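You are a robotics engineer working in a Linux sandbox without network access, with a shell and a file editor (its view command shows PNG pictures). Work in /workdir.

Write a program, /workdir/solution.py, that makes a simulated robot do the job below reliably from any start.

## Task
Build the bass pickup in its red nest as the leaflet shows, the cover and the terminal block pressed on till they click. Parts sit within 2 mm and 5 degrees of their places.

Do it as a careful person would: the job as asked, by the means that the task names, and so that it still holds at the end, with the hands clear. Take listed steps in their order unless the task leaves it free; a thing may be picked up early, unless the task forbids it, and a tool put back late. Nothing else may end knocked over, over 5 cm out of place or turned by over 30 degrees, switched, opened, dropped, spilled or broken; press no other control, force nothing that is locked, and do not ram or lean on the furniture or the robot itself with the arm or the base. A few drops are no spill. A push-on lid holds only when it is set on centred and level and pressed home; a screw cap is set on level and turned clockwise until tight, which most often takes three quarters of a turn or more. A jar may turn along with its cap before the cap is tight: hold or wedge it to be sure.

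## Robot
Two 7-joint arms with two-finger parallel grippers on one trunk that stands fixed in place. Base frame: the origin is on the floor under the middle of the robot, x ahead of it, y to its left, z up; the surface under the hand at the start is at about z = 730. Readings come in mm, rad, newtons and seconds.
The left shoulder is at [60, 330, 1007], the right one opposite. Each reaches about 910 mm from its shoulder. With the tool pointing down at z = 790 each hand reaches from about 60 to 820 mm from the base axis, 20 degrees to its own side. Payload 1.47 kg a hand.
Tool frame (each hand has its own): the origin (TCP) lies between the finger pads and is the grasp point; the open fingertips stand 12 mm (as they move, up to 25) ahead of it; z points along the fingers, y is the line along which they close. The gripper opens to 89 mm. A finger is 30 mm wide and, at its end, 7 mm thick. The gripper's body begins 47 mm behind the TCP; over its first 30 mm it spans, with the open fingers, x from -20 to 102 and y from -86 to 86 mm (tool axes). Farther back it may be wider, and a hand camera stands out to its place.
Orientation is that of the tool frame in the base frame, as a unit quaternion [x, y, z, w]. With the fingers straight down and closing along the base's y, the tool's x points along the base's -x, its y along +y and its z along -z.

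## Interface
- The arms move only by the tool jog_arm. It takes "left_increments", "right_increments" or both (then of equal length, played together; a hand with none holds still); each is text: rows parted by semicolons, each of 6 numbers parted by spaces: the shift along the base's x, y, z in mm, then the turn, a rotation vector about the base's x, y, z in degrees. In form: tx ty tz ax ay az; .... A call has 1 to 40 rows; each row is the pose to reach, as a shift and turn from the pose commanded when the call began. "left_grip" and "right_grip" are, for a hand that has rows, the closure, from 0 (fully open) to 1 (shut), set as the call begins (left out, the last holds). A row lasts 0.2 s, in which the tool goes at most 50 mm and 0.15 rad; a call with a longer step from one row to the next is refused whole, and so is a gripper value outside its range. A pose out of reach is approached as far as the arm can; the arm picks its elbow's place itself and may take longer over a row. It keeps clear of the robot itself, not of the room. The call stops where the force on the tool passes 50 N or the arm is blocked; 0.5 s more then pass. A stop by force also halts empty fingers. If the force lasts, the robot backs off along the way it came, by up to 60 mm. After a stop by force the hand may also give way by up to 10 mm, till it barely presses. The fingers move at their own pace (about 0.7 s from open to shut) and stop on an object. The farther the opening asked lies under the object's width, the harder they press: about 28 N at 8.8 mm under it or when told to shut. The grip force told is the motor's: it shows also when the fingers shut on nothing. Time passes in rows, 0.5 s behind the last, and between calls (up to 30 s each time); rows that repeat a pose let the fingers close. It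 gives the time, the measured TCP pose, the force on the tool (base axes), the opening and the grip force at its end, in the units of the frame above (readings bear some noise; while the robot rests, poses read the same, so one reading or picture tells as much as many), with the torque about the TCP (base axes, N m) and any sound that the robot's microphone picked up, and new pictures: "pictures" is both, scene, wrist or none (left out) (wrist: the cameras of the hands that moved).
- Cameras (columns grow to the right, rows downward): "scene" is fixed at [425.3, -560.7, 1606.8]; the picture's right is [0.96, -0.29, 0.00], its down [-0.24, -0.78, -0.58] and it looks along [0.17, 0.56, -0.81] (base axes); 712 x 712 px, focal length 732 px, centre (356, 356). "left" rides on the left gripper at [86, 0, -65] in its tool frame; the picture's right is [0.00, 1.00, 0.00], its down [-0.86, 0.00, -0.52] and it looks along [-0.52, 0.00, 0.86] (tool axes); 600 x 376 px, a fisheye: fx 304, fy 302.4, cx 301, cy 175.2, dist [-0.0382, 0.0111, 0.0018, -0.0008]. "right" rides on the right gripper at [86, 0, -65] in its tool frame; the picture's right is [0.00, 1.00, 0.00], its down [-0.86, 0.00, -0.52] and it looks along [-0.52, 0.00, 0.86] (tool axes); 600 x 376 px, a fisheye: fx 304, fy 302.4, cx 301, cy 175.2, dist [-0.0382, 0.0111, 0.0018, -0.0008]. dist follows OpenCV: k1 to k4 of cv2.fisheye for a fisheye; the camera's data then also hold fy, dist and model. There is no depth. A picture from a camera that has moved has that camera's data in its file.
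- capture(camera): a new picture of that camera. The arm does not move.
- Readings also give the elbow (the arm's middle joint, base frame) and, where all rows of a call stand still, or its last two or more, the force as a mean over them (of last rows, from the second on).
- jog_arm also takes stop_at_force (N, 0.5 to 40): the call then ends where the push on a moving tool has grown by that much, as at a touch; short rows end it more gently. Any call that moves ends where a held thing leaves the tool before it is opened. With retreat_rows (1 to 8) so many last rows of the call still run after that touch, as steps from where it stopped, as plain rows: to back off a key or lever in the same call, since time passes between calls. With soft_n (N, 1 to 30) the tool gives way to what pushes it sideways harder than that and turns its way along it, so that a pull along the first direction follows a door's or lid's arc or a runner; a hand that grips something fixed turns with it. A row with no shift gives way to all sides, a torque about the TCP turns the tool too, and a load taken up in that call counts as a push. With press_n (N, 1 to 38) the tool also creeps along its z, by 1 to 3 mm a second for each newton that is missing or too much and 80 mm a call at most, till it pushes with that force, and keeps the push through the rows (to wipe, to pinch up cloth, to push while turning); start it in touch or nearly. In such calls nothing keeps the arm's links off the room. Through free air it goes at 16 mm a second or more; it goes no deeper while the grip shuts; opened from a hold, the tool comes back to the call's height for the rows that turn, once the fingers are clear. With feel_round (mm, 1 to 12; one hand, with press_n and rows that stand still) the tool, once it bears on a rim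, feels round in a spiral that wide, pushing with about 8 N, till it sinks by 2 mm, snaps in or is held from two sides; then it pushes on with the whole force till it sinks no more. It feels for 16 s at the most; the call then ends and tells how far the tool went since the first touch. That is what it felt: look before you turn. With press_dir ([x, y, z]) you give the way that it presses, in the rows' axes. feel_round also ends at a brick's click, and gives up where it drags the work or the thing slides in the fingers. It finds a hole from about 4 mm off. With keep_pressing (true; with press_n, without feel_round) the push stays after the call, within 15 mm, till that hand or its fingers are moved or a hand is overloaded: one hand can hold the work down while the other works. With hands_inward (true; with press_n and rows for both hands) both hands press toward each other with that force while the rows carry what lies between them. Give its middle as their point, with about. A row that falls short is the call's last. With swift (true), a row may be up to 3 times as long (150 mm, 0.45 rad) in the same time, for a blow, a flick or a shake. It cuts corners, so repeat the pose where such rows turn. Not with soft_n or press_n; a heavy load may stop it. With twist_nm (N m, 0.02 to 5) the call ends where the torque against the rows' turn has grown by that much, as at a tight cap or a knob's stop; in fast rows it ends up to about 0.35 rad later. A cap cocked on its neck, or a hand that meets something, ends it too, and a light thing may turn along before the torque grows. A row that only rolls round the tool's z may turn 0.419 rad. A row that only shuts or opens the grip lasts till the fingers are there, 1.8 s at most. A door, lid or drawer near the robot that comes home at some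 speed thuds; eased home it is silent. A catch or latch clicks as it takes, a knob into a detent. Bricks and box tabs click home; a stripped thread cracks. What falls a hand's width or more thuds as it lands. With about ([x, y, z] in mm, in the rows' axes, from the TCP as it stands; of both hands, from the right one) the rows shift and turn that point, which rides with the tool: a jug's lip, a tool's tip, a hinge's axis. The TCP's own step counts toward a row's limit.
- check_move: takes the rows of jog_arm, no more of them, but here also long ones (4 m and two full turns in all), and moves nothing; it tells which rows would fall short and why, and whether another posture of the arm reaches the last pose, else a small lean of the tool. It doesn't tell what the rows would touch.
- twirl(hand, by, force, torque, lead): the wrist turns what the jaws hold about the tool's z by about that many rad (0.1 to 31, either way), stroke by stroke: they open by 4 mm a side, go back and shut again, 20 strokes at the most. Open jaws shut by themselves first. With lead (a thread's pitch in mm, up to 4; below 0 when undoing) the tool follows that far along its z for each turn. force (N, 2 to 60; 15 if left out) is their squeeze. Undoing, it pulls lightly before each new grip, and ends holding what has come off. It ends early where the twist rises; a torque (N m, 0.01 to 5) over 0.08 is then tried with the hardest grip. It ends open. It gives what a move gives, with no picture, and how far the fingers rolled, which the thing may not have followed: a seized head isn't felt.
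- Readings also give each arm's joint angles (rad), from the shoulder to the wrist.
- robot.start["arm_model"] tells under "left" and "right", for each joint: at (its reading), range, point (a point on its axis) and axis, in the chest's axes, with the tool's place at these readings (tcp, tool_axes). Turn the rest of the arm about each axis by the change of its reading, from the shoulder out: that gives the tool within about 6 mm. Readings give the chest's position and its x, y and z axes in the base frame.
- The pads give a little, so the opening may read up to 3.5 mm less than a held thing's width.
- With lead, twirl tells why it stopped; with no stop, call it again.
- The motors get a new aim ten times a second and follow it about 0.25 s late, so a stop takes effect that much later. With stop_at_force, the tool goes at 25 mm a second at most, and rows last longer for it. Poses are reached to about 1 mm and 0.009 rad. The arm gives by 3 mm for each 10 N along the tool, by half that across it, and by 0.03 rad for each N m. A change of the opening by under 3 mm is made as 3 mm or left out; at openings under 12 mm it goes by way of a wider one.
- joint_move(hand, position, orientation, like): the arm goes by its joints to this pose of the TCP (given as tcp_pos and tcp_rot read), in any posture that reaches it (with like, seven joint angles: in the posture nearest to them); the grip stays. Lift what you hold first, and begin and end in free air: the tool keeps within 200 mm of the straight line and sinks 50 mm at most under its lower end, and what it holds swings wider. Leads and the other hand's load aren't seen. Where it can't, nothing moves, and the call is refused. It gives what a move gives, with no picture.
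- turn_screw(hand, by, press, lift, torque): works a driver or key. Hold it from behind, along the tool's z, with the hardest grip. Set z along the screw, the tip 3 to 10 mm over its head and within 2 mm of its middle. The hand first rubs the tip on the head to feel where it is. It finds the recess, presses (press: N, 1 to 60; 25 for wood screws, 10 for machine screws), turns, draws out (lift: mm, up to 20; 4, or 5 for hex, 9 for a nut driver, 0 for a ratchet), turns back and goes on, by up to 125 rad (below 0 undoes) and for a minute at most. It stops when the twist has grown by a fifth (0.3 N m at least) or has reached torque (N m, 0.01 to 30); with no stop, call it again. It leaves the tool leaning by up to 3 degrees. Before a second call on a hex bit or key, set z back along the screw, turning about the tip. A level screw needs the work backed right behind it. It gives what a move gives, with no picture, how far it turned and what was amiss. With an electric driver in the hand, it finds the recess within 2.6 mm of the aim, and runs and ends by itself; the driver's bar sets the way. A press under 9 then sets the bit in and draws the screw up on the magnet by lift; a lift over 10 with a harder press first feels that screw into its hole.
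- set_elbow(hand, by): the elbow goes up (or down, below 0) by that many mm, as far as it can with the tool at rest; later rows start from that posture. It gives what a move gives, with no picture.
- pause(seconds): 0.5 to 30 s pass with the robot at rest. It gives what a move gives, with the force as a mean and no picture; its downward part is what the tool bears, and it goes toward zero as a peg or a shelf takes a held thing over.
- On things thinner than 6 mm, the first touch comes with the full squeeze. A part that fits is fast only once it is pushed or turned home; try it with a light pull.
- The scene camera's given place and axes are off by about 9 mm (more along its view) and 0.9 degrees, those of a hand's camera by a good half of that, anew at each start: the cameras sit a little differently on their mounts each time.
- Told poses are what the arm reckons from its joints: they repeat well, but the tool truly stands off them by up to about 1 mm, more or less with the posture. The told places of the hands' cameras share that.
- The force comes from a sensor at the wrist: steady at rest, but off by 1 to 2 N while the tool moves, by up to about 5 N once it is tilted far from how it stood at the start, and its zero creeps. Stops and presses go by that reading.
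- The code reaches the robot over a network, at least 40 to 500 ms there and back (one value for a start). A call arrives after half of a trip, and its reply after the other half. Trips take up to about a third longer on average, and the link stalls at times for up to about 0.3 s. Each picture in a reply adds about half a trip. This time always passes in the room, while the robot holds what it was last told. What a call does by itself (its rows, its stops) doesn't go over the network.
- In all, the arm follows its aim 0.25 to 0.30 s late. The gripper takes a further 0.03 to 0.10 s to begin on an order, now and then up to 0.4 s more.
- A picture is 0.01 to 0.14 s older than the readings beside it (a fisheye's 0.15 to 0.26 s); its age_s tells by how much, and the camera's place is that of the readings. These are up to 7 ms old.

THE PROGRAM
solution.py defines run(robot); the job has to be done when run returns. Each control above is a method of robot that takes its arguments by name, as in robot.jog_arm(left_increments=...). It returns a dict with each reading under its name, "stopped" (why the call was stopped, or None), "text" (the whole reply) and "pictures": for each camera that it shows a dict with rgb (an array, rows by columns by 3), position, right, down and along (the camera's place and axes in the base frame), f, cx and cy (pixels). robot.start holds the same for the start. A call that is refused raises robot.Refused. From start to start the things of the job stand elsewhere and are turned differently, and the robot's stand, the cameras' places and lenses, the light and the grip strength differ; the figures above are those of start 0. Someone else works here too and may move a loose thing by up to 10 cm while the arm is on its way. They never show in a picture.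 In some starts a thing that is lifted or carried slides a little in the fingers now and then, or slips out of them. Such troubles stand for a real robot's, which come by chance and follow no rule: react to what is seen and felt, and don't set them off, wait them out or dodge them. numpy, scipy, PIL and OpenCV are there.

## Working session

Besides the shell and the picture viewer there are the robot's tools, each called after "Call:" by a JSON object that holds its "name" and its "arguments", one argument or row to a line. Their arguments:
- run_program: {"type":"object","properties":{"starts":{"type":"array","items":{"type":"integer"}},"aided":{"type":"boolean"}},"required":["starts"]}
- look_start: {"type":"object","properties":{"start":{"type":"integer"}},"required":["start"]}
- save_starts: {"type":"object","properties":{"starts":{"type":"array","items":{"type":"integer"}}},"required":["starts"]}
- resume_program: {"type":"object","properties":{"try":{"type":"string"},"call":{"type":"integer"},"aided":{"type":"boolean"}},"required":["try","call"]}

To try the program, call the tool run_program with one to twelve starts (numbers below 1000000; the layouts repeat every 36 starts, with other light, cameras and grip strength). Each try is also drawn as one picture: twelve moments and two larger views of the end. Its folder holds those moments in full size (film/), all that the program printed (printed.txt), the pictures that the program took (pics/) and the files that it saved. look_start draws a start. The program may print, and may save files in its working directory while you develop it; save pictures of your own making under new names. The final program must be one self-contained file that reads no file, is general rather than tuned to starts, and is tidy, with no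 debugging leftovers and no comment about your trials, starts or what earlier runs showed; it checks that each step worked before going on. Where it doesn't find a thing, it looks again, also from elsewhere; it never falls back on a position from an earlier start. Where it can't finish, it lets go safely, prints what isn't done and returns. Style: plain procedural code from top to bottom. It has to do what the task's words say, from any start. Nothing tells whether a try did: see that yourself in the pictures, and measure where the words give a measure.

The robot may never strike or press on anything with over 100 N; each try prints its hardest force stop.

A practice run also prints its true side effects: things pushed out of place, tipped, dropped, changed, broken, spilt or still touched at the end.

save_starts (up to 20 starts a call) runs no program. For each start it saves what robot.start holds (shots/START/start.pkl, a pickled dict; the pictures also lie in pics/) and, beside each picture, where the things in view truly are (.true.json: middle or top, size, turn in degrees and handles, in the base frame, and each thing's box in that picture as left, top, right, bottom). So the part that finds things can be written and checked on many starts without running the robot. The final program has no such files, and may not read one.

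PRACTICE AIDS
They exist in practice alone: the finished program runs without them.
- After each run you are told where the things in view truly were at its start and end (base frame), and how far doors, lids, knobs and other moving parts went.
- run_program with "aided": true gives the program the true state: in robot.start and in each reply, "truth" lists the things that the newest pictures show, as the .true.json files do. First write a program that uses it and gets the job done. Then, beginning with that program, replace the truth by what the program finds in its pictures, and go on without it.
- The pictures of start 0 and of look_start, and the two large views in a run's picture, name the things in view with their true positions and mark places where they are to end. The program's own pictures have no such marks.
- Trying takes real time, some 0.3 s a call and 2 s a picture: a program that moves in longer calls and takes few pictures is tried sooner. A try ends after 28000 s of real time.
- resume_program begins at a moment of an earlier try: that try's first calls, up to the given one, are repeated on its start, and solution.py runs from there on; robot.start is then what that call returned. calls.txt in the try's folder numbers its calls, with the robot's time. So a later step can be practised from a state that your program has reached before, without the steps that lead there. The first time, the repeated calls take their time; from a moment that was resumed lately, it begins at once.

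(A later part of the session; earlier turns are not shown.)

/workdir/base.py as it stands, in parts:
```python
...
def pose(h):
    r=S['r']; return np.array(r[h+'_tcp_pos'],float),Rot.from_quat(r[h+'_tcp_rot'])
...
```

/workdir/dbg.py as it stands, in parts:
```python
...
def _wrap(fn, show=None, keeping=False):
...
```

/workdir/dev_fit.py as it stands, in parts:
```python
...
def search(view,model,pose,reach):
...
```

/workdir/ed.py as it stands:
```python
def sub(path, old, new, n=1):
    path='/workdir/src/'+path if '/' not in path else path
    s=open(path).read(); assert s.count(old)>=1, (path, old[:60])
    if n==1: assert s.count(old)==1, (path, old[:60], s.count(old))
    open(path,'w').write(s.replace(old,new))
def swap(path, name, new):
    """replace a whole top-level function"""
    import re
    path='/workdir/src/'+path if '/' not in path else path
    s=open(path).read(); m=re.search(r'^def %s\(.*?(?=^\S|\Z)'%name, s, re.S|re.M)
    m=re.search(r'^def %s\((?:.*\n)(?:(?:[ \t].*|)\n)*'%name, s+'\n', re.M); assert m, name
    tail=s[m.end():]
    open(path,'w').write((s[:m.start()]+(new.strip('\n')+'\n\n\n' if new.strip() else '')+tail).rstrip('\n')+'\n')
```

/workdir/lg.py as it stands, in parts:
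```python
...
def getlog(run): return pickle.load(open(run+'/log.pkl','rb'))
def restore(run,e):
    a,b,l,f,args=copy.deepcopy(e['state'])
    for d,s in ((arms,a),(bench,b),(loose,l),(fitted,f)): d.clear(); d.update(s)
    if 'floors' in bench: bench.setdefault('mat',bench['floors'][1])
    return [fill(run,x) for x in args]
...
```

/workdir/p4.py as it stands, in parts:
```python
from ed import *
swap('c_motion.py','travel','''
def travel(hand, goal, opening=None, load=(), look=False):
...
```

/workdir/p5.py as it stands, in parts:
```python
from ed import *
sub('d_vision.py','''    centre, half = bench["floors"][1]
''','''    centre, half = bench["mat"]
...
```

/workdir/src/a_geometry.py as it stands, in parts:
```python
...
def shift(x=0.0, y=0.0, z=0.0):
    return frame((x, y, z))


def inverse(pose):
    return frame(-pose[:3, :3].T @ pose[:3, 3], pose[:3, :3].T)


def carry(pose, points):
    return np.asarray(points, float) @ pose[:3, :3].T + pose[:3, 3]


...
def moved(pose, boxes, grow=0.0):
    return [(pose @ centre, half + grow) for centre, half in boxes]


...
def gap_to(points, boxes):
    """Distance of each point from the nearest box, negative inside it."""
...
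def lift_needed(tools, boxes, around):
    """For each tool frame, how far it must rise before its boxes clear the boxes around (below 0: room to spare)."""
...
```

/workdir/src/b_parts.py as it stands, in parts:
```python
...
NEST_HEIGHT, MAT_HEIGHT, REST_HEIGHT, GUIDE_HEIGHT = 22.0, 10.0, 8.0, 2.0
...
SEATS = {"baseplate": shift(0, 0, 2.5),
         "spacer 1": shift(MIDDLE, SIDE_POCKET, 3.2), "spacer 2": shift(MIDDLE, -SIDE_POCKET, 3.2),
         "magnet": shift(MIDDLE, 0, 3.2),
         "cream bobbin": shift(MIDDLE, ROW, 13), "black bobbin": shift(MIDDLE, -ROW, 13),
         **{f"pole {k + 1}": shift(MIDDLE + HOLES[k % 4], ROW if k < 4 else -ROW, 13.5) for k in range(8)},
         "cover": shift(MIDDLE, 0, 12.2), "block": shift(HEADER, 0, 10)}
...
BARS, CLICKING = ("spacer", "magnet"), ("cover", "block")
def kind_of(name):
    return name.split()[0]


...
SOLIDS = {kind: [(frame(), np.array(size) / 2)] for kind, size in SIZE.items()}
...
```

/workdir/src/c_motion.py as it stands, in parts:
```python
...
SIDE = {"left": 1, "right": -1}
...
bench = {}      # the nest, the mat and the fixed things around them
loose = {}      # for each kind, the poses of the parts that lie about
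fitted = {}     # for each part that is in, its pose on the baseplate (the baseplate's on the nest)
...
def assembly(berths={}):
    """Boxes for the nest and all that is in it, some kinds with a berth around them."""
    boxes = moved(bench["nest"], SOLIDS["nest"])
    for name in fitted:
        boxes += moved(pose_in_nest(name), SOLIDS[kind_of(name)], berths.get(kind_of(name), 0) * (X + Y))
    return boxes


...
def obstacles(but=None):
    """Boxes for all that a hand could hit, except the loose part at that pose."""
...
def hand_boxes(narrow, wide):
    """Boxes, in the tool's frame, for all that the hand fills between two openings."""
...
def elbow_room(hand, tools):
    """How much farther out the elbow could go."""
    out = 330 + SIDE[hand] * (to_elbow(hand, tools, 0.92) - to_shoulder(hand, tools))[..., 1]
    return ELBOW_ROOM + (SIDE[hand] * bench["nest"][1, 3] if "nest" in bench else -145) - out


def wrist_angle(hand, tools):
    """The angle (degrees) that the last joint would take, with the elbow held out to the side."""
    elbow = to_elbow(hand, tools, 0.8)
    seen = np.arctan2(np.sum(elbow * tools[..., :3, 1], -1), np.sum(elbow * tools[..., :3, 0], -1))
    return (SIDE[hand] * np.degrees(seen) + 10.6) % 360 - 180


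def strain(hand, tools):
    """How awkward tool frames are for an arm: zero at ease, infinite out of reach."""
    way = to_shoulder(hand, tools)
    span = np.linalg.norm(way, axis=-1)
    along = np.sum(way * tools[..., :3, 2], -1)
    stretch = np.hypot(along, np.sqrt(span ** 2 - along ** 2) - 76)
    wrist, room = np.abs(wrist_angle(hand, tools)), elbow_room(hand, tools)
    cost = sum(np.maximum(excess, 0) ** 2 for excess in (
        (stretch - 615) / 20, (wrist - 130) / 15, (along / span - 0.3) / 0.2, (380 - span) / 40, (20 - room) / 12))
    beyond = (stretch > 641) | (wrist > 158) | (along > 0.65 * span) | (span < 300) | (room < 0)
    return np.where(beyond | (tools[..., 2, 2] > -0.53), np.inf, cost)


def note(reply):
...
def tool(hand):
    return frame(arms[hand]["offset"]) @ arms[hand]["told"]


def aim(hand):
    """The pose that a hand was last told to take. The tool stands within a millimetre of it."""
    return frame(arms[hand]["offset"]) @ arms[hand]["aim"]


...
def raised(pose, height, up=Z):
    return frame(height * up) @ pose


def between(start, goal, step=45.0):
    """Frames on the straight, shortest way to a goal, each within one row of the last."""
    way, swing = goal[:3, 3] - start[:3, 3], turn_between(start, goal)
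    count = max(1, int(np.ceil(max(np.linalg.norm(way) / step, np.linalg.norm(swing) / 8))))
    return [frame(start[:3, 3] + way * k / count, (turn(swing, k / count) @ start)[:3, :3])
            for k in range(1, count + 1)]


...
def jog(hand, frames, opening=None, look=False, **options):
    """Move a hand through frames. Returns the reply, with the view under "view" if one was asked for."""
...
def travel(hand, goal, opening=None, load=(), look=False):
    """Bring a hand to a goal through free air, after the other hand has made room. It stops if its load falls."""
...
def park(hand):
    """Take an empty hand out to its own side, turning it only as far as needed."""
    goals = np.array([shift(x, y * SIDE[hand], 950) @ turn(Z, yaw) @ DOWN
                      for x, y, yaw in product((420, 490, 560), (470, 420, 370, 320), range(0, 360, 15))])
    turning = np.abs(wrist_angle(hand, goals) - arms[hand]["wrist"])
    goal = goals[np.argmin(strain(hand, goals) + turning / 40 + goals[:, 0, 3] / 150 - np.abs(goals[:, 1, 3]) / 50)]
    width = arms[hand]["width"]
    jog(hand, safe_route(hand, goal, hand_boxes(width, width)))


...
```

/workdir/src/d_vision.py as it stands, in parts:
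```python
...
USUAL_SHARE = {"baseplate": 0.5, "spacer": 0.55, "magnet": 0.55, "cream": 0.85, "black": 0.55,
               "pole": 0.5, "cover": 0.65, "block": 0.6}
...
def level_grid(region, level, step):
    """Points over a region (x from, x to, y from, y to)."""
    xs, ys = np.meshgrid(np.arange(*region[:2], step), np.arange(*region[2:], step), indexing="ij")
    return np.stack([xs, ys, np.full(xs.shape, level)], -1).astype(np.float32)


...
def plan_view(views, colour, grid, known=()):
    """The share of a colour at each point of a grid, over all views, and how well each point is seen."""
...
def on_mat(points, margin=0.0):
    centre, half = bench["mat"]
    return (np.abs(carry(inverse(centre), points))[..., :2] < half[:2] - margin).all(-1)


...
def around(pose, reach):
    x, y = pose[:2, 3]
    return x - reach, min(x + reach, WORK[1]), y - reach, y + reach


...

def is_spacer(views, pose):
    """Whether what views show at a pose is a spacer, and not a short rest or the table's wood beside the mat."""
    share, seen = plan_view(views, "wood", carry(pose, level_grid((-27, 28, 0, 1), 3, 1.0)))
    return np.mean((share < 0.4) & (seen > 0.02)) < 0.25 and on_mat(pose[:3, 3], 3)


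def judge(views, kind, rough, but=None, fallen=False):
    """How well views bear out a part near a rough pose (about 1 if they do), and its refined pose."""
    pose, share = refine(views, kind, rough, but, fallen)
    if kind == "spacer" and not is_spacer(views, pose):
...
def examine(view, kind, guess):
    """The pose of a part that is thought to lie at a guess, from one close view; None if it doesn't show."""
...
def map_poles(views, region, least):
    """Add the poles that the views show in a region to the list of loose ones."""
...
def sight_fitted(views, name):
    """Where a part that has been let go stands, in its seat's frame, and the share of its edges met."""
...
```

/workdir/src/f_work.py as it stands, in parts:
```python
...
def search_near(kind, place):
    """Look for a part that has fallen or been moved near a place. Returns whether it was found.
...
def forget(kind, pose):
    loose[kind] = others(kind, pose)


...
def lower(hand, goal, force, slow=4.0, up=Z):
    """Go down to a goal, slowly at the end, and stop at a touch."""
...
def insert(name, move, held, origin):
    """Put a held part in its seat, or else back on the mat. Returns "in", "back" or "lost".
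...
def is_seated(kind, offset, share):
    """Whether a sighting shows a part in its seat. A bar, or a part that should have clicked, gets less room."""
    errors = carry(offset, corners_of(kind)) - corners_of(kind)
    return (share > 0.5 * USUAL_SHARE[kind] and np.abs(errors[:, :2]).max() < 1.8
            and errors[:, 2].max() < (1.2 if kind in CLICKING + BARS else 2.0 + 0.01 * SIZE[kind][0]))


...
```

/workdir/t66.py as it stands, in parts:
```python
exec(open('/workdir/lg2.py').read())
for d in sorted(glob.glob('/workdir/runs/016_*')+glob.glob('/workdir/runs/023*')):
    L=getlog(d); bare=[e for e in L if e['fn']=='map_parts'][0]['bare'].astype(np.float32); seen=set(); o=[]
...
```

```bash
cd /workdir && cat src/f_work.py
```

```text
# ---------------------------------------------------------------- looking about

def look_at(point, distance, sights=(Z,), hands=HANDS, yaw=None):
    """A view of a point, or None if no camera can be brought to it."""
    hand, pose = viewpoint(hands, np.asarray(point, float), distance, sights, yaw)
    return travel(hand, pose, FULL_OPEN, look=True)["view"] if hand else None


def survey_bench():
    """Look over the whole bench, calibrate both hand cameras on the nest, and find the parts."""
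    views = []
    for x, height in ((620, 1045), (560, 1090)):
        views += [travel(hand, survey_pose(hand, x, y, height), FULL_OPEN, look=True)["view"]
                  for hand, ys in (("left", (270, 130, -10)), ("right", (-290, -140, 10))) for y in ys]
        for hand in HANDS:
            arms[hand]["tint"] = mat_tint([view for view in views if view["hand"] == hand])
        rough = rough_nest(views)
        if rough is not None:
            break
    else:
        return False
    bench["nest"] = rough
    map_bench(views)
    nests = {}
    for hand in HANDS:
        views += filter(None, [look_at(rough[:3, 3], 200, hands=[hand], yaw=yaw) for yaw in (160 * SIDE[hand], 0)])
        nests[hand] = calibrate(hand, [view for view in views if view["hand"] == hand], rough)
    bench["nest"] = frame(np.mean([nest[:3, 3] for nest, _ in nests.values()], 0),
                          max(nests.values(), key=lambda result: result[1])[0][:3, :3])
    for hand in HANDS:
        arms[hand]["offset"] = bench["nest"][:3, 3] - nests[hand][0][:3, 3]
    map_bench(views)
    map_parts(views)
    return True


def search_bench():
    """Find the loose parts anew, from lower down and from other places than at first."""
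    places = [(x, y * side, TABLE) for side in (1, -1) for x, y in ((520, 0), (520, 200), (560, 400), (780, 330), (740, 110))]
    map_parts([view for view in (look_at(place, 250) for place in places) if view])


def search_near(kind, place):
    """Look for a part that has fallen or been moved near a place. Returns whether it was found.

    Whatever resembles it from above is then measured from both its flanks."""
    tried = []
    for sight in (Z, Z + 0.5 * Y, Z - 0.5 * Y):
        view = look_at((*place[:2], TABLE + MAT_HEIGHT), 260, [sight])
        found = candidates([view], kind, around(frame(place), 190), 9, on_nest=True) if view else []
        found.sort(key=lambda item: np.linalg.norm(item[1][:2, 3] - place[:2]) / 500 - item[0])
        found = [pose for score, pose in found if score > 0.3 and is_new(kind, pose)
                 and all(np.linalg.norm((pose - other)[:2, 3]) > 14 for other in tried)]
        for rough in found[:2]:
            flanks = [look_at(rough[:3, 3], 165, [Z + side * 0.65 * rough[:3, 1]]) for side in (1, -1)]
            merit, pose = judge([view, *filter(None, flanks)], kind, rough, fallen=True)
            if merit > 0.5 and is_new(kind, pose):
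                loose[kind].insert(0, pose)
                return True
            tried.append(rough)
    return False


def forget(kind, pose):
    loose[kind] = others(kind, pose)


def update(view, kind, pose):
    """Bring a loose part up to date with a view. Returns its new pose, or None if it had to be sought."""
    seen = examine(view, kind, pose) if view else None
    forget(kind, pose)
    if seen is None or np.linalg.norm((seen - pose)[:3, 3]) > 12:
        if not search_near(kind, (pose if seen is None else seen)[:3, 3]) and seen is not None:
            loose[kind].insert(0, seen)
        return None
    loose[kind].insert(0, seen)
    map_poles([view], around(seen, 90), 0.72)
    return seen


def lookout(move):
    """A pose short of a grasp from which the hand's camera sees the part, or None."""
    tilt = np.degrees(np.arcsin(move["take"][2, 0]))
    for part in (1, 0.5, 0):
        pose = move["take"] @ shift(z=20) @ turn(Y, part * (np.clip(tilt, 0, 35) - tilt)) @ shift(z=-65)
        if strain(move["hand"], pose) < np.inf and lift_needed(pose[None], hand_boxes(12, look_opening(move)), obstacles())[0] < -5:
            return pose
    return None


def look_opening(move):
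    return min(move["opening"] + 35, FULL_OPEN)


def reach_for(name):
    """Bring a hand over a loose part. Returns the pose and the move that a fresh look bears out.

    The pose is None if no such part is found, the move if no hand can grasp it."""
    kind = kind_of(name)
    for look in range(6):
        if not loose[kind]:
            break
        poses = [pose for pose in loose[kind] if over_nest(pose[:3, 3])] or loose[kind]
        planned = ((pose, plan(name, pose)) for pose in poses)
        pose, move = next((pair for pair in planned if pair[1]), (poses[0], None))
        if kind == "block" and roll_of(pose) % 180:
            pose = update(look_at(pose[:3, 3], 135, [Z + s * 0.85 * pose[:3, 2] for s in (1, -1)]), kind, pose)
            if pose is None:
                continue
            move = plan(name, pose)
        stand = lookout(move) if move else None
        view = (look_at(pose[:3, 3], 165) if stand is None
                else travel(move["hand"], stand, look_opening(move), look=True)["view"])
        seen = update(view, kind, pose)
        if seen is not None and np.linalg.norm((seen - pose)[:3, 3]) < 4:
            fresh = plan(name, seen)
            if (look > 1 or stand is None or fresh["hand"] == view["hand"]) if fresh else move is None:
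                return seen, fresh
    return None, None


# ---------------------------------------------------------------- handling

def lower(hand, goal, force, slow=4.0, up=Z):
    """Go down to a goal, slowly at the end, and stop at a touch."""
    start, near = aim(hand), raised(goal, slow, up)
    if (start - near)[:3, 3] @ up > 1:
        frames = between(start, near, 5) + between(near, goal, 1.2)
    else:
        frames = between(start, goal, 1.2)
    return jog(hand, frames + [goal], stop_at_force=force)


def rise(hand, height, opening=None, look=False):
    """Go straight up, gently at first."""
    steps = [step for step in (1.5, 4, 9, 18, 32) if step < height] + [height]
    return jog(hand, [raised(aim(hand), step) for step in steps], opening, look)


def set_opening(hand, opening):
    return jog(hand, [aim(hand)], opening)


def is_held(move):
    return -4.5 < arms[move["hand"]]["width"] - move["width"] < 3


def feel_top(kind, move):
    """Touch a bar's top with a fingertip. Returns the grasp, mended for the height felt, or None if nothing is there."""
    hand, probe = move["hand"], move["take"] @ shift(y=3.8)
    bar = moved(move["take"] @ inverse(move["grasp"]), SOLIDS[kind])
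    top = raised(probe, lift_needed(probe[None], hand_boxes(0, 0), bar)[0])
    travel(hand, raised(top, 18), 0)
    touched = lower(hand, raised(top, -10), 1.5, 21)["stopped"]
    mended = raised(move["take"], (tool(hand) - top)[2, 3])
    jog(hand, between(aim(hand), raised(aim(hand), 6), 3))
    return mended if touched else None


def take(kind, pose, move):
    """Grasp a part and lift it. Returns its pose in the tool's frame, or None if it isn't held."""
    hand, goal, up = move["hand"], move["take"], move["up"]
    if kind in BARS:
        goal = feel_top(kind, move)
    else:
        travel(hand, raised(goal, 22, up), move["opening"])
    if goal is not None:
        jog(hand, [raised(goal, (aim(hand) - goal)[:3, 3] @ up, up)], move["opening"])
        set_opening(hand, move["opening"])
        touched = lower(hand, goal, 3, up=up)["stopped"]
        if np.linalg.norm((tool(hand) - goal)[:3, 3]) < 2 + may_fall_short(kind):
            if touched:
                rise(hand, max(fingertip(move["width"]) - fingertip(move["opening"]) - 0.8, 0.3))
            set_opening(hand, 0)
            if is_held(move):
                held = inverse(tool(hand)) @ goal @ inverse(move["grasp"])
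                held[1, 3] = 0
                forget(kind, pose)
                rise(hand, 18)
                return held
            set_opening(hand, move["opening"])
    session["failed"].append(move["take"])
    rise(hand, 32)
    return None


def drag(kind, pose):
    """Slide a part that can't be grasped into the clear, with the fingertips on its top. Returns where it may be now."""
    planned = plan_drag(kind, pose)
    if planned is None:
        return pose[:3, 3]
    hand, press, way = planned
    travel(hand, raised(press, 25), 0)
    lower(hand, raised(press, -4), 2, 12)
    jog(hand, between(aim(hand), frame(way) @ aim(hand), 2.1), press_n=4, press_dir=[0, 0, -1])
    rise(hand, 32)
    session["failed"].append(press)
    return pose[:3, 3] + way


def bring(kind, move, held, goal, height):
    """Carry a held part to that height over a goal. Returns a view there, or None if the part was lost."""
    reply = travel(move["hand"], raised(goal @ inverse(held), height), load=moved(held, SOLIDS[kind], 2), look=True)
    return reply["view"] if is_held(move) else None


def let_go(move, opening):
    set_opening(move["hand"], opening)
    rise(move["hand"], 20)


def set_down(kind, move, held, goal):
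    """Stand a held part on the bench for another grasp. Returns whether it got there."""
    hand = move["hand"]
    view = bring(kind, move, held, goal, 22)
    if view is None:
        return False
    seen, share = sight_held(view, kind, held)
    held = seen if share > 0.6 * USUAL_SHARE[kind] else held
    jog(hand, between(aim(hand), raised(goal @ inverse(held), 12), 10))
    lower(hand, raised(goal @ inverse(held), -4), 2.5, 8)
    lie = lying(goal)
    rest = tool(hand) @ held @ inverse(lie)
    if abs(goal[2, 1]) > 0.6:
        set_opening(hand, snug_opening(move["width"]))
        jog(hand, between(aim(hand), aim(hand) @ shift(z=-20), 4))
    let_go(move, move["width"] + 12)
    rise(hand, 25)
    level = goal[2, 3] - half_height(kind, goal) + half_height(kind, lie)
    loose[kind].insert(0, shift(*rest[:2, 3], level) @ turn(Z, heading(rest[:3, 1]) - 90) @ lie)
    return True


def line_up(name, move, grasped, view):
    """Bring a held part exactly over its seat, just clear of what guides it.

    Returns the tool frame that would seat it, or None if it was lost."""
    kind, hand = kind_of(name), move["hand"]
    for look in range(4):
        held, _ = sight_held(view, kind, grasped)
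        part = view_tool(view) @ held
        seats = sight_seat(view, name, moved(part, SOLIDS[kind], 0.7)) @ spins_of(kind)
        seat = max(seats, key=lambda pose: np.sum(pose[:3, :3] * part[:3, :3]))
        errors = carry(part, corners_of(kind)) - carry(raised(seat, ENTRY[kind] + 3), corners_of(kind))
        done = look == 3 or np.linalg.norm(errors, axis=1).max() < 2
        over = raised(seat @ inverse(held), ENTRY[kind] + 3)
        view = jog(hand, between(aim(hand), over, 4), look=not done)["view"]
        if not is_held(move):
            return None
        if done:
            return seat @ inverse(held)


def feel_in(name, move, goal):
    """Lower a part that is lined up, and feel for its seat if it meets a rim. Returns whether it went in."""
    kind, hand = kind_of(name), move["hand"]
    clicks = session["clicks"]

    def is_in():
        error = (tool(hand) - goal)[:3, 3]
        deep = error[2] < (move["drop"] + SURELY_IN[kind] if kind in SURELY_IN else 1.3) and np.hypot(*error[:2]) < 4.5
        return (deep and is_held(move)) or session["clicks"] > clicks

    lower(hand, raised(goal, move["drop"] - 1.5), 3, ENTRY[kind] + 6)
    for width in (3, 5):
        if not is_held(move) or (is_in() and (kind in SURELY_IN or width > 3)):
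            break
        jog(hand, [aim(hand)] * 2, press_n=FEEL_FORCE.get(kind, 4), feel_round=width, press_dir=[0, 0, -1])
    return is_in()


def insert(name, move, held, origin):
    """Put a held part in its seat, or else back on the mat. Returns "in", "back" or "lost".

    The first time that a part doesn't show in the fingers as it was grasped, it goes back at once."""
    kind, hand = kind_of(name), move["hand"]
    view = bring(kind, move, held, move["goal"], ENTRY[kind] + 10)
    askew = view and name not in session["askew"] and sight_held(view, kind, held)[1] < 0.6 * USUAL_SHARE[kind]
    session["askew"] += [name] if askew else []
    for _ in range(0 if askew else 2):
        goal = line_up(name, move, held, view) if view else None
        if goal is None:
            return "lost"
        if feel_in(name, move, goal):
            let_go(move, snug_opening(move["width"]))
            return "in"
        if not is_held(move):
            return "lost"
        view = rise(hand, goal[2, 3] + ENTRY[kind] + 6 - aim(hand)[2, 3], look=True)["view"]
    return "back" if set_down(kind, move, held, plan_aside(name, move, held, origin)) else "lost"


def press_home(name):
    """Press on a part with the fingertips till it clicks. Returns whether it did."""
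    kind, clicks = kind_of(name), session["clicks"]
    opening, spins = (37, (0, 180)) if kind == "cover" else (0, (90, 270))
    top = seat_of(name) @ shift(z=SIZE[kind][2] / 2)
    poses = np.array([top @ turn(Z, spin) @ turn(Y, tilt) @ DOWN @ shift(15 * np.sign(tilt), 0, -fingertip(opening))
                      for tilt in (0, 10, 20) for spin in spins])
    blocked = lift_needed(raised(poses, 1), hand_boxes(opening, opening), obstacles()) > 0
    costs = np.array([take_cost(hand, poses) + 50 * blocked + np.repeat([0, 3, 6], 2) for hand in HANDS])
    h, p = np.unravel_index(costs.argmin(), costs.shape)
    hand, goal = HANDS[h], poses[p]
    view = travel(hand, raised(goal, 18), opening, look=True)["view"]
    goal = sight_seat(view, name, moved(seat_of(name), SOLIDS[kind], 1.0)) @ inverse(seat_of(name)) @ goal
    jog(hand, between(aim(hand), raised(goal, 12), 4))
    lower(hand, raised(goal, -1), 3, 8)
    for force in (22, 37):
        if session["clicks"] == clicks:
            jog(hand, [aim(hand)] * 8, press_n=force, press_dir=[0, 0, -1])
    rise(hand, 20)
    return session["clicks"] > clicks


def is_seated(kind, offset, share):
    """Whether a sighting shows a part in its seat. A bar, or a part that should have clicked, gets less room."""
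    errors = carry(offset, corners_of(kind)) - corners_of(kind)
    return (share > 0.5 * USUAL_SHARE[kind] and np.abs(errors[:, :2]).max() < 1.8
            and errors[:, 2].max() < (1.2 if kind in CLICKING + BARS else 2.0 + 0.01 * SIZE[kind][0]))


def check_spacers(view):
    """Note as loose again a spacer that was tipped while the magnet went in beside it."""
    for name in ("spacer 1", "spacer 2"):
        if is_tipped(view, pose_in_nest(name)):
            loose["spacer"].insert(0, pose_in_nest(name))
            fitted["magnet"] = SEATS["magnet"]
            del fitted[name]


def check(name):
    """Look at a part that has been let go. Note it as fitted if it sits in its seat, else as loose."""
    kind, seat, hands = kind_of(name), seat_of(name), [session["hand"]]
    views = [rise(session["hand"], 18, FULL_OPEN, look=True)["view"]]
    if kind in BARS:
        views += filter(None, [look_at(seat[:3, 3], 125, [Z + side * 0.8 * seat[:3, 1] for side in (1, -1)], hands)])
    sightings = [sight_fitted(views, name)]
    if not is_seated(kind, *sightings[0]):
        other_side = 2 * Z - unit((camera(views[-1]) - seat)[:3, 3] * (1, 1, 0))
        view = look_at(seat[:3, 3], 135, [other_side], hands)
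        sightings += [sight_fitted(views * (kind in BARS) + [view], name)] if view else []
    if is_seated(kind, *sightings[-1]):
        offset = sightings[-1][0]
        fitted[name] = (SEATS[name] @ shift(*np.clip(offset[:2, 3], -0.8, 0.8))
                        @ turn(Z, np.clip(heading(offset[:3, 0]), -1, 1)))
        if kind == "magnet":
            check_spacers(aligned(views[0], name))
        return True
    offset, share = max(sightings, key=lambda sighting: sighting[1])
    if share > 0.6 * USUAL_SHARE[kind]:
        loose[kind].insert(0, seat @ offset)
    else:
        search_near(kind, seat[:3, 3])
    return False


def install(name):
    """Fit one part. Returns whether it is in."""
    kind, searches, misses = kind_of(name), 0, 0
    for _ in range(12):
        pose, move = reach_for(name)
        if pose is None:
            searches += 1
            if searches > 2:
                return False
            if not search_near(kind, bench["nest"][:3, 3]):
                search_bench()
            continue
        if move is None or misses == 2:
            place, misses = drag(kind, pose), 0
            forget(kind, pose)
            search_near(kind, place)
            continue
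        held, clicks = take(kind, pose, move), session["clicks"]
        if held is None:
            misses += 1
            forget(kind, pose)
            search_near(kind, pose[:3, 3])
            continue
        if kind == "spacer" and move["seat"] and arms[move["hand"]]["width"] > SPACER_WIDTH:
            move = {**move, "seat": False, "goal": plan_aside(name, move, held, pose) @ turn(X, 90)}
            held = held @ turn(X, 90)
        if move["seat"]:
            outcome = insert(name, move, held, pose)
        else:
            outcome = "back" if set_down(kind, move, held, move["goal"]) else "lost"
        if outcome == "lost":
            place = tool(move["hand"])[:3, 3]
            set_opening(move["hand"], snug_opening(move["width"]))
            search_near(kind, place)
        elif outcome == "in":
            if kind in CLICKING and (session["clicks"] > clicks or press_home(name)):
                fitted[name] = SEATS[name]
                return True
            if check(name):
                return True
    return False


def stand_clear(hand):
    """Put down whatever a hand still holds, and take the hand away from the work."""
    if arms[hand]["squeeze"] > 8 and arms[hand]["width"] > 2:
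        lower(hand, raised(aim(hand), TABLE - aim(hand)[2, 3]), 3)
        set_opening(hand, arms[hand]["width"] + 8)
        rise(hand, 32)
    park(hand)


def missing():
    return [name for name in SEATS if name not in fitted]


def run(robot):
    try:
        get_ready(robot)
        if survey_bench():
            for _ in range(len(SEATS) + 4):
                if not missing() or not install(missing()[0]):
                    break
    except (robot.Refused, RuntimeError) as trouble:
        print("Had to stop:", trouble)
    if "hand" in session:
        stand_clear(session["hand"])
    print("Not done: " + ", ".join(missing()) if missing() else "The pickup is built.")
```

```bash
cd /workdir && cat t67.py t60.py lg2.py drops.py dp1.py dbg.py; ls runs | tail -30
```

```text
exec(open('/workdir/lg2.py').read())
for ny in(-127,-77,-27,23,73):
    bench['nest']=shift(652,ny,762)
    for hand in HANDS:
        goals = np.array([shift(x, y * SIDE[hand], 950) @ turn(Z, yaw) @ DOWN for x, y, yaw in product((420, 490, 560, 600, 630), (470, 440, 400), range(0, 360, 15))])
        g=goals[np.argmin(strain(hand, goals) + goals[:, 0, 3] / 150 - np.abs(goals[:, 1, 3]) / 50)]
        print(ny,hand,g[:3,3],"%.1f"%strain(hand,g),"%.0f"%elbow_room(hand,g),end=' | ')
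    print()
# crossing in logged takes
R=[]
for d in sorted(glob.glob('/workdir/runs/01[3-9]_*')+glob.glob('/workdir/runs/02*')):
    if not os.path.exists(d+'/log.pkl'): continue
    for e in getlog(d):
        if e['fn']=='take':
            k,P,m=e['state'][4]; s=SIDE[m['hand']]; ny=e['state'][1]['nest'][1,3]
            R.append((round(-s*m['take'][1,3]),round(ny),m['hand'][0],k,d[-12:]))
print(sorted(R,reverse=True)[:14])
exec(open('/workdir/lg2.py').read())
def so(views,pose):
    strips = carry(pose, [[(x, y, 2) for x in range(-27, 28, 3)] for y in (-1.3, 0, 1.3, -9, 9)])
    share, seen = plan_view(views, "wood", strips)
    line=carry(pose,[(x,0,0) for x in range(-27,28,3)]); line[:,2]=bench['nest'][2,3]-NEST_HEIGHT+4
    return np.mean((share[:3] < 0.4) & (seen[:3] > 0.02)), share[3:].mean(1).max()*(not over_nest(pose[:3,3],15)), np.mean(gap_to(line,bench['racks'])<0), gap_to(pose[None,:3,3],assembly()[:1])[0]
out=[]
for d in sorted(glob.glob('/workdir/runs/01[6-9]_*')+glob.glob('/workdir/runs/02*')):
    if not os.path.exists(d+'/log.pkl'): continue
    for e in getlog(d):
        if e['fn'] in('judge','examine') and e['state'][4][1]=='spacer':
            P=e['result'][1] if e['fn']=='judge' else e['result']
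            if P is None or (e['fn']=='judge' and e['result'][0]<0.5): continue
            V,k,rough=restore(d,e)[:3]; V=V if isinstance(V,list) else [V]
            if not V[0]['truth']: continue
            T=truths(V,'spacer'); err=min([np.linalg.norm(P[:3,3]-t['centre']) for t in T]+[999])
            out.append((d[-12:],e['call'],e['fn'][0],round(err),*[round(float(x),2) for x in so(V,P)]))
good=[o for o in out if o[3]<5]
print(len(good),'good'); 
for k,s in((4,-1),(5,-1),(6,-1),(7,1)): print([(o[0][:3]+o[0][-3:],o[1],o[k]) for o in sorted(good,key=lambda o:s*o[k])[:6]])
seen=set()
for o in out:
    if o[3]>=5 and o[0][:3]>'019' and (o[0],o[3]//3) not in seen: seen.add((o[0],o[3]//3)); print(*o)
exec(open('/workdir/lg.py').read())
def cases():
    out=[]
    for d in sorted(glob.glob('runs/0[12][0-9]_*')):
        if int(d[5:8])<16 or not glob.glob(d+'/log.pkl'): continue
        for i,e in enumerate(getlog(d)):
            if e['fn']=='candidates' and len(e['state'][4][0])==2 and len(e['state'][4])==4 and e['state'][4][2]!=WORK: out.append((d,i,e))
    return out
def truths(views,kind):
    T={}
    for v in views:
        for t in v['truth'] or []:
            if truth_kind(t)==kind: T[tuple(t['centre'])]=t
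    return list(T.values())
import os
def bar_cases():
    out=[]
    for d in sorted(glob.glob('/workdir/runs/01[3-8]_*')):
        if not glob.glob(d+'/log.pkl'): continue
        last=None
        for e in getlog(d):
            if e['fn']=='take': last=e
            if e['fn']=='sight_held':
                if last is not None and e['state'][4][1] in('spacer','magnet'): out.append((d,e))
                last=None
    return out
def ends_of(k):
    m=EDGES[k]; return m[(np.abs(m[:,0])>30.9)&(np.abs(m[:,4])>0.9)]
def end_shares(v,k,P):
    r=[]
    for s in (1,-1):
        m=ends_of(k); m=m[(m[:,0]*s*(inverse(view_tool(v))@P)[0,0]>0)]
        m=np.vstack([m,m,m])
        r.append(fit([v],m,P,[0.01]*6,(1.5,))[1])
    return r


# ---- development only: let parts fall on purpose to exercise the recovery
DROPS = {'todo': None}
_travel0, _install0 = travel, install
def install(name):
    if DROPS['todo'] is None:
        DROPS['rng'] = np.random.default_rng(int(abs(bench['nest'][:3, 3].sum()) * 1e4) % 100000)
    DROPS['todo'] = DROP_PLAN.get(name, 0)
    if name == STOP_AT: raise RuntimeError('test ends')
    return _install0(name)
def travel(hand, goal, opening=None, load=(), look=False):
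    if not load or not DROPS['todo'] or np.linalg.norm(goal[:2, 3] - bench['nest'][:2, 3]) > 80:
        return _travel0(hand, goal, opening, load, look)
    DROPS['todo'] -= 1
    width = arms[hand]['width']
    rows = safe_route(hand, goal, hand_boxes(width, width) + list(load))
    far = [np.linalg.norm(r[:2, 3] - goal[:2, 3]) for r in rows]
    at = DROPS['rng'].uniform(0, 120)
    k = max(1, next(i for i, d in enumerate(far) if d <= at))
    jog(hand, rows[:k])
    here = aim(hand); share = DROPS['rng'].uniform(0, 1)
    mid = frame(here[:3, 3] + share * (rows[k][:3, 3] - here[:3, 3]), here[:3, :3]) if k < len(rows) else here
    jog(hand, [mid] + between(mid, rows[min(k + 1, len(rows) - 1)], 30)[:3], width + 10)
    _p('DROP at %s' % tool(hand)[:3, 3])
    jog(hand, between(aim(hand), raised(aim(hand), 12), 6))
    reply = jog(hand, [aim(hand)] * 2, 0)
    reply['view'] = None
    return reply
DROP_PLAN = {'baseplate': 1, 'spacer 1': 1, 'spacer 2': 1, 'magnet': 1, 'cream bobbin': 1, 'black bobbin': 1}
STOP_AT = 'pole 1'


# ---- development logging
import pickle, copy, time as _time, traceback
np.set_printoptions(precision=2, suppress=True, linewidth=220)
LOG = []; ST = {'t': 0, 'n': 0, 'truth': None, 'call': 0, 'out': None, 'flags': []}
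def _six(P): return np.r_[P[:3, 3], turn_between(frame(), P)]
def _p(*a):
    if ST['out'] is None: ST['out'] = open('log.txt', 'w')
    print('%6.1f c%d' % (ST['t'], ST['call']), *a, flush=True, file=ST['out'])
_note = note
def note(reply):
    V = _note(reply)
    for h in arms: arms[h]['force'] = np.array(reply[h + '_force'])
    ST['t'] = reply.get('time_s', 0)
    if reply is not session['robot'].start: ST['call'] += 1
    if reply.get('truth'): ST['truth'] = reply['truth']
    extra = {k[-28:]: reply[k] for k in reply if any(w in k for w in ('sound', 'heard', 'reach', 'micro', 'first touch'))}
    stop = str(reply.get('stopped') or '').split(': ', 1)[-1].split(';')[0].replace('the force on the tool changed by as much as was asked', '')
    if stop or extra:
        h = session.get('hand'); _p('   !', stop[:110], str(extra)[:200] if extra else '', 'F', arms[h]['force'] if h else '', 'w', arms[h]['width'] if h else '')
    for v in V.values(): v['id'] = ST['call']; v['truth'] = reply.get('truth'); v['time'] = ST['t']; v['sum'] = int(v['rgb'].sum())
    ST['reply'] = reply
    if 'left_elbow' in reply and reply['left_elbow'][1] > ST.get('elbow', (0,))[0]: ST['elbow'] = (reply['left_elbow'][1], ST['call'])
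    return V
def _slim(a):
    if isinstance(a, dict) and 'rgb' in a: return {k: a[k] for k in a if k not in ('rgb', 'light', 'colours')}
    if isinstance(a, (list, tuple)) and a and isinstance(a[0], dict): return [_slim(x) for x in a]
    return a
def _wrap(fn, show=None, keeping=False):
    if fn not in globals(): return
    f = globals()[fn]
    def g(*a, **k):
        keep = keeping is True or (keeping and k.get(keeping))
        if keep: state = copy.deepcopy((arms, {k: v for k, v in bench.items() if k != 'bare'}, loose, fitted, [_slim(x) for x in a]))
        r = f(*a, **k)
        if keep: LOG.append({'fn': fn, 'state': state, 'result': r, 't': ST['t'], 'call': ST['call'], 'hand': session.get('hand')})
        if fn == 'map_parts': LOG[-1]['bare'] = bench['bare'].astype(np.uint8); LOG[-1]['loose'] = copy.deepcopy(loose); LOG[-1]['racks'] = copy.deepcopy(bench['racks'])
        if show:
            try: s = show(r, *a, **({} if fn != 'judge' else k))
            except Exception as e: s = 'show failed %r' % e
            if s: _p(fn, s)
        return r
    globals()[fn] = g
def _tilt(P): return np.degrees(np.arcsin(P[2, 0]))
_wrap('calibrate', lambda r, h, *a: '%s %s %.2f %s' % (h, _six(r[0]), r[1], _six(inverse(MOUNT) @ arms[h]['mount'])))
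_wrap('map_parts', lambda r, *a: ' '.join('%s:%s' % (k, ','.join(str(p[:3, 3].round().astype(int)) + ('L' if roll_of(p) else '') for p in v)) for k, v in loose.items()), True)
_wrap('examine', lambda r, v, k, g: '%s #%d ' % (k, v['id']) + ('NONE' if r is None else '%s d%s lean %.0f' % (r[:3, 3], (r - g)[:3, 3], lean(r[:3, 2]))), True)
_wrap('plan', lambda r, n, p: '' if r else '%s NONE at %s' % (n, _six(p)), True)
_wrap('take', lambda r, k, p, m: '%s %s tilt %.0f cost %.1f drop %.1f open %.0f seat %s w %.1f %s' % (k, m['hand'], _tilt(m['take']), m['cost'], m['drop'], m['opening'], m['seat'], arms[m['hand']]['width'], 'FAILED' if r is None else ''), True)
def _sh(r, v, k, held, *a):
    ST['part'] = view_tool(v) @ r[0]
    return '%s #%d %s %.2f' % (k, v['id'], _six(inverse(held) @ r[0]), r[1])
_wrap('sight_held', _sh, True)
def _ss(r, v, n, hid):
    s = '   d%s' % _six(inverse(seat_of(n)) @ r)
    if ST.get('part') is not None:
        q = max(r @ spins_of(kind_of(n)), key=lambda p: np.sum(p[:3, :3] * ST['part'][:3, :3])); s += ' err %s' % _six(inverse(q) @ ST['part']); ST['part'] = None
    return s
_wrap('sight_seat', _ss, True)
_wrap('sight_fitted', lambda r, v, n: '%s #%d %s %.2f' % (n, v[-1]['id'], _six(r[0]), r[1]), True)
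_wrap('lower', lambda r, h, g, *a: '%s left %s F %s' % ('touch' if r['stopped'] else 'free', (tool(h) - g)[:3, 3], arms[h]['force']))
_wrap('set_opening', lambda r, h, o: 'shut to %.1f' % arms[h]['width'] if o == 0 else '')
_wrap('feel_top', lambda r, k, m: 'NONE' if r is None else '%.1f' % (r - m['take'])[2, 3])
_wrap('feel_in', lambda r, n, m, g: '%s %s %s drop %.1f' % (n, r, (tool(m['hand']) - g)[:3, 3], m['drop']))
_wrap('press_home', lambda r, n: '%s %s' % (n, r))
_wrap('insert', lambda r, n, *a: '' if r == 'in' else '%s %s' % (n, r))
_wrap('set_down', lambda r, k, *a: '%s %s' % (k, r))
_wrap('install', lambda r, n: '%s %s ==========' % (n, r))
_wrap('search_near', lambda r, k, *a: '%s %s %s' % (k, r, _six(loose[k][0]) if r else ''))
_wrap('check', lambda r, n: '' if r else n + ' NOT SEATED')
_wrap('judge', lambda r, v, k, *a, **kw: ('%s %s %.2f' % (k, _six(r[1]), r[0])) if kw.get('fallen') else '', 'fallen')
_wrap('candidates', None, True)
_wrap('plan_drag', lambda r, k, p: '%s at %s: %s' % (k, _six(p), r and (r[0], _six(r[1]), r[2])), True)
_run = run
def run(robot):
    t0 = _time.process_time()
    try: _run(robot)
    except Exception:
        _p(traceback.format_exc()); print('CRASH', traceback.format_exc()[-80:])
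    _p('cpu %.0f' % (_time.process_time() - t0), 'elbow', ST.get('elbow'), 'nest', bench['nest'][:3, 3] if 'nest' in bench else None)
    try:
        r = robot.capture(camera='scene'); LOG.append({'fn': 'end', 'truth': r.get('truth'), 'nest': bench.get('nest')})
    except Exception as e: _p('capture', e)
    pickle.dump(LOG, open('log.pkl', 'wb'))
017_start212
018_start216
018_start217
018_start219
018_start220
018_start222
019_start146
019_start151
019_start222
020_start230
020_start233
020_start237
020_start243
021_start230
021_start233
021_start237
021_start243
022_start230
022_start243
023_start230
023_start237
023_start243
024_start230
024_start237
024_start243
025_start216
025_start217
025_start219
025_start220
025_start222
```

```bash
cd /workdir && cp -r src src_old6 && timeout 500 python3 t67.py
```

```text
-127 right [ 420. -470.  950.] 0.5 180 | -127 left [630. 440. 950.] 0.2 15 | 
-77 right [ 420. -470.  950.] 0.5 130 | -77 left [560. 470. 950.] 0.1 19 | 
-27 right [ 420. -470.  950.] 0.5 80 | -27 left [420. 470. 950.] 0.5 26 | 
23 right [ 420. -470.  950.] 0.5 30 | 23 left [420. 470. 950.] 0.5 76 | 
73 right [ 560. -470.  950.] 0.0 23 | 73 left [420. 470. 950.] 0.5 126 | 
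[(215, -27, 'r', 'baseplate', '025_start219'), (196, -127, 'r', 'baseplate', '016_start157'), (195, 73, 'l', 'cover', '016_start159'), (186, -27, 'l', 'pole', '017_start208'), (167, -77, 'r', 'baseplate', '016_start153'), (155, -27, 'r', 'spacer', '018_start219'), (136, -77, 'l', 'spacer', '025_start216'), (127, -76, 'r', 'spacer', '013_start144'), (117, -76, 'r', 'spacer', '013_start144'), (115, -77, 'r', 'magnet', '025_start216'), (114, -28, 'r', 'pole', '016_start154'), (113, -76, 'r', 'spacer', '013_start144'), (113, -76, 'r', 'spacer', '013_start144'), (109, -76, 'r', 'spacer', '013_start144')]
```

```bash
cd /workdir && cat > e1.py <<'EOF'
from ed import *
sub('c_motion.py', '''    wrist, room = np.abs(wrist_angle(hand, tools)), elbow_room(hand, tools)
    cost = sum(np.maximum(excess, 0) ** 2 for excess in (
        (stretch - 615) / 20, (wrist - 130) / 15, (along / span - 0.3) / 0.2, (380 - span) / 40, (20 - room) / 12))
    beyond = (stretch > 641) | (wrist > 158) | (along > 0.65 * span) | (span < 300) | (room < 0)
''', '''    wrist, room = np.abs(wrist_angle(hand, tools)), elbow_room(hand, tools)
    across = -SIDE[hand] * tools[..., 1, 3]
    cost = sum(np.maximum(excess, 0) ** 2 for excess in (
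        (stretch - 615) / 20, (wrist - 130) / 15, (along / span - 0.3) / 0.2, (380 - span) / 40,
        (20 - room) / 12, (across - 180) / 25))
    beyond = (stretch > 641) | (wrist > 158) | (along > 0.65 * span) | (span < 300) | (room < 0) | (across > 230)
''')
sub('c_motion.py', 'product((420, 490, 560), (470, 420, 370, 320), range(0, 360, 15))', 'product((420, 490, 560, 630), (470, 440), range(0, 360, 15))')
swap('f_work.py', 'update', '''
def update(view, kind, pose):
    """Bring a loose part up to date with a view, or by a search. Returns its pose, or None if it isn't where it was."""
    seen = examine(view, kind, pose) if view else None
    forget(kind, pose)
    if seen is not None and np.linalg.norm((seen - pose)[:3, 3]) < 12:
        loose[kind].insert(0, seen)
        map_poles([view], around(seen, 90), 0.72)
        return seen
    if search_near(kind, (pose if seen is None else seen)[:3, 3]):
        return loose[kind][0] if np.linalg.norm((loose[kind][0] - pose)[:3, 3]) < 4 else None
    if seen is not None:
        loose[kind].insert(0, seen)
    return None
''')
swap('d_vision.py', 'is_spacer', '''
def is_spacer(views, pose):
    """Whether what views show at a pose is a spacer, and not a rest, an edge of the nest or the table's wood."""
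    line = carry(pose, level_grid((-27, 28, 0, 1), 0, 1.0))
    share, seen = plan_view(views, "wood", line + 3 * Z)
    line[..., 2] = bench["nest"][2, 3] - NEST_HEIGHT + REST_HEIGHT / 2
    return (np.mean((share < 0.4) & (seen > 0.02)) < 0.25 and np.mean(gap_to(line[:, 0], bench["racks"]) < 0) < 0.5
            and gap_to(pose[None, :3, 3], assembly()[:1])[0] > 0.6 and on_mat(pose[:3, 3], 3))
''')
swap('f_work.py', 'feel_top', '''
def feel_top(kind, pose, move):
    """Touch a bar's top with a fingertip, if there is room. Returns the grasp at the height felt, or None if it isn't there."""
    hand, probe, shut = move["hand"], move["take"] @ shift(y=3.8), hand_boxes(0, 0)
    top = raised(probe, lift_needed(probe[None], shut, moved(move["take"] @ inverse(move["grasp"]), SOLIDS[kind]))[0])
    if lift_needed(top[None], shut, obstacles(but=pose))[0] > 0:
        return move["take"]
    travel(hand, raised(top, 18), 0)
    lower(hand, raised(top, -8), 1.5, 19)
    higher = (tool(hand) - top)[2, 3]
    jog(hand, between(aim(hand), raised(aim(hand), 6), 3))
    return raised(move["take"], higher) if -6 < higher < 4 else None
''')
sub('f_work.py', '''    hand, goal, up = move["hand"], move["take"], move["up"]
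    if kind in BARS:
        goal = feel_top(kind, move)
    else:
        travel(hand, raised(goal, 22, up), move["opening"])
    if goal is not None:
        jog(hand, [raised(goal, (aim(hand) - goal)[:3, 3] @ up, up)], move["opening"])
''', '''    hand, up = move["hand"], move["up"]
    goal = feel_top(kind, pose, move) if kind in BARS else move["take"]
    if goal is not None:
        travel(hand, raised(goal, 22, up), move["opening"])
''')
sub('/workdir/dbg.py', "_wrap('feel_top', lambda r, k, m:", "_wrap('feel_top', lambda r, k, p, m:")
EOF
python3 e1.py && ./mk.sh dbg.py && cat lg.py && grep -h "feel_top" runs/02[345]_*/log.txt | awk '{print $4}' | tr '\n' ' '
```

```text
2029 solution.py
# replay helpers for logged runs
exec(open('/workdir/dv.py').read())
import json,copy
_idx={}
def pic_file(run,v):
    if run not in _idx:
        _idx[run]=[(f[:-5]+'.png',json.load(open(f))) for f in sorted(glob.glob(run+'/pics/*.json')) if 'true' not in f and 'scene' not in f]
    p=(v['told']@MOUNT)[:3,3]
    c=[(np.linalg.norm(np.array(j['position'])-p),f) for f,j in _idx[run] if v['hand'] in f.split('/')[-1]]
    if 'sum' in v:
        for _,f in sorted(c)[:12]:
            if int(cv2.imread(f).sum())==v['sum']: return f
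    return min(c)[1]
def fill(run,v):
    if isinstance(v,dict) and 'told' in v and 'fx' in v:
        v=dict(v); v['rgb']=cv2.imread(pic_file(run,v))[...,::-1].copy(); v['light']=(v['rgb'].astype(np.float32)/255)**2.2
        return v
    if isinstance(v,list) and v and isinstance(v[0],dict): return [fill(run,x) for x in v]
    return v
def getlog(run): return pickle.load(open(run+'/log.pkl','rb'))
def restore(run,e):
    a,b,l,f,args=copy.deepcopy(e['state'])
    for d,s in ((arms,a),(bench,b),(loose,l),(fitted,f)): d.clear(); d.update(s)
    if 'floors' in bench: bench.setdefault('mat',bench['floors'][1])
    return [fill(run,x) for x in args]
def rundir(n,s): return '/workdir/runs/%03d_start%d'%(n,s)
def show(ims,cols,name='a'): mont(ims,'/workdir/v/%s.png'%name,cols)
def overlay(v,point,mm,items,size=400,gam=0.7):
    """items: (model, pose, hiders, colour)"""
    C=camera(v); back=inverse(C); p=carry(back,point); uv=to_pixels(v,p); s=size/(2*mm*304/np.linalg.norm(p))
    im=crop(v,point,mm,size,gam,C)
    for model,pose,hid,col in items:
        P=back@pose
        m=model if hid is None else visible_edges(v,model,P,moved(back@view_tool(v),finger_shadows(v['width']))+moved(back,hid))
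        if not len(m): continue
        for q in (uv-to_pixels(v,edge_places(m,P)[0]))*s+size/2:
            if np.abs(q).max()<3000: cv2.circle(im,(int(q[0]*8),int(q[1]*8)),9,col,-1,cv2.LINE_AA,3)
    return im
0.4 0.3 0.2 0.4 0.4 0.4 0.4 0.3 0.4 0.3 0.4 0.4 0.7 0.6 0.4 0.6 0.6 0.7 0.5 0.5 0.7 0.8 0.7 0.9 0.8 0.8 0.8 0.6 0.6 1.0 1.0 1.0 0.9 0.8 1.1 1.1 0.3 0.9 -0.7 -0.7 -0.7 -0.6 0.3 0.2 0.8 0.9 -0.7 -0.5 0.3 0.3 0.8 0.3 0.5 0.4 2.2 -2.7 1.0 1.1 1.0 0.1 0.1 0.5 0.0 -0.5 -0.6 -0.1 0.5 0.1 0.0 -0.3 -0.4 -0.8 2.1 -0.3 0.5 -2.5 -0.3 0.0 17.3 0.5 0.3 0.1 0.9 -0.1 0.0 -0.3 0.3 1.6 0.3 -0.3 0.9 1.3 0.2 0.1 -0.3 -0.9 0.7 0.3 -0.9 -0.9 0.3 15.2 4.6 
```

```bash
cd /workdir && cat > t68.py <<'EOF'
exec(open('/workdir/lg2.py').read())
names=list(SEATS); R={}
for d in sorted(glob.glob('/workdir/runs/016_*'))[:8]+sorted(glob.glob('/workdir/runs/019_*')):
    if not os.path.exists(d+'/log.pkl'): continue
    for e in getlog(d):
        if e['fn']=='sight_fitted':
            n=e['state'][4][1]
            if n in('magnet','cream bobbin','black bobbin','pole 1','pole 2','pole 5','pole 6'):
                V,_=restore(d,e)
                if not is_seated(kind_of(n),*e['result']): continue
                fitted[n]=SEATS[n]; m=names[names.index(n)+1]
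                off,sh=sight_fitted(V[:1],m)
                R.setdefault(kind_of(m),[]).append((round(sh/USUAL_SHARE[kind_of(m)],2),round(off[2,3],1),is_seated(kind_of(m),off,sh)))
                R.setdefault('true '+kind_of(n),[]).append((round(e['result'][1]/USUAL_SHARE[kind_of(n)],2),round(e['result'][0][2,3],1),True))
for k,v in R.items():
    v.sort(); print(k,len(v),sum(x[2] for x in v),[(float(a),float(b)) for a,b,c in (v[:6] if 'true' in k else v[-8:])])
EOF
timeout 550 python3 t68.py
```

```text
Traceback (most recent call last):
  File "/workdir/t68.py", line 12, in <module>
    off,sh=sight_fitted(V[:1],m)
                        ~^^^^
KeyError: slice(None, 1, None)
```

```bash
cd /workdir && sed -i 's/V,_=restore(d,e)/V,_=restore(d,e); V=V if isinstance(V,list) else [V]/' t68.py && timeout 550 python3 t68.py
```

```text
cream 7 0 [(0.01, 1.2), (0.02, 3.3), (0.03, 1.4), (0.06, 4.9), (0.08, 4.4), (0.24, 9.7), (0.24, 10.1)]
true magnet 7 7 [(0.7, 0.6), (0.96, -2.6), (0.96, -0.6), (1.02, 0.3), (1.08, -0.1), (1.11, -1.9)]
black 7 0 [(0.16, 11.4), (0.2, 9.3), (0.33, -2.7), (0.57, 3.1), (0.61, 11.0), (0.63, 5.1), (0.72, 4.9)]
true cream 7 7 [(1.05, 0.1), (1.08, 0.4), (1.1, -0.2), (1.1, -0.0), (1.11, 0.1), (1.11, 0.2)]
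pole 30 8 [(0.53, -3.9), (0.53, 7.7), (0.63, -4.0), (0.69, -4.7), (0.71, -4.3), (0.75, -3.1), (0.76, -4.3), (0.77, -4.2)]
true black 6 6 [(0.76, 0.1), (0.83, 0.7), (0.95, 0.5), (1.06, -0.1), (1.09, -0.1), (1.11, -0.1)]
true pole 24 24 [(0.87, -0.9), (0.89, 0.9), (0.94, 0.0), (0.95, -1.1), (0.96, 0.1), (0.98, -1.5)]
```

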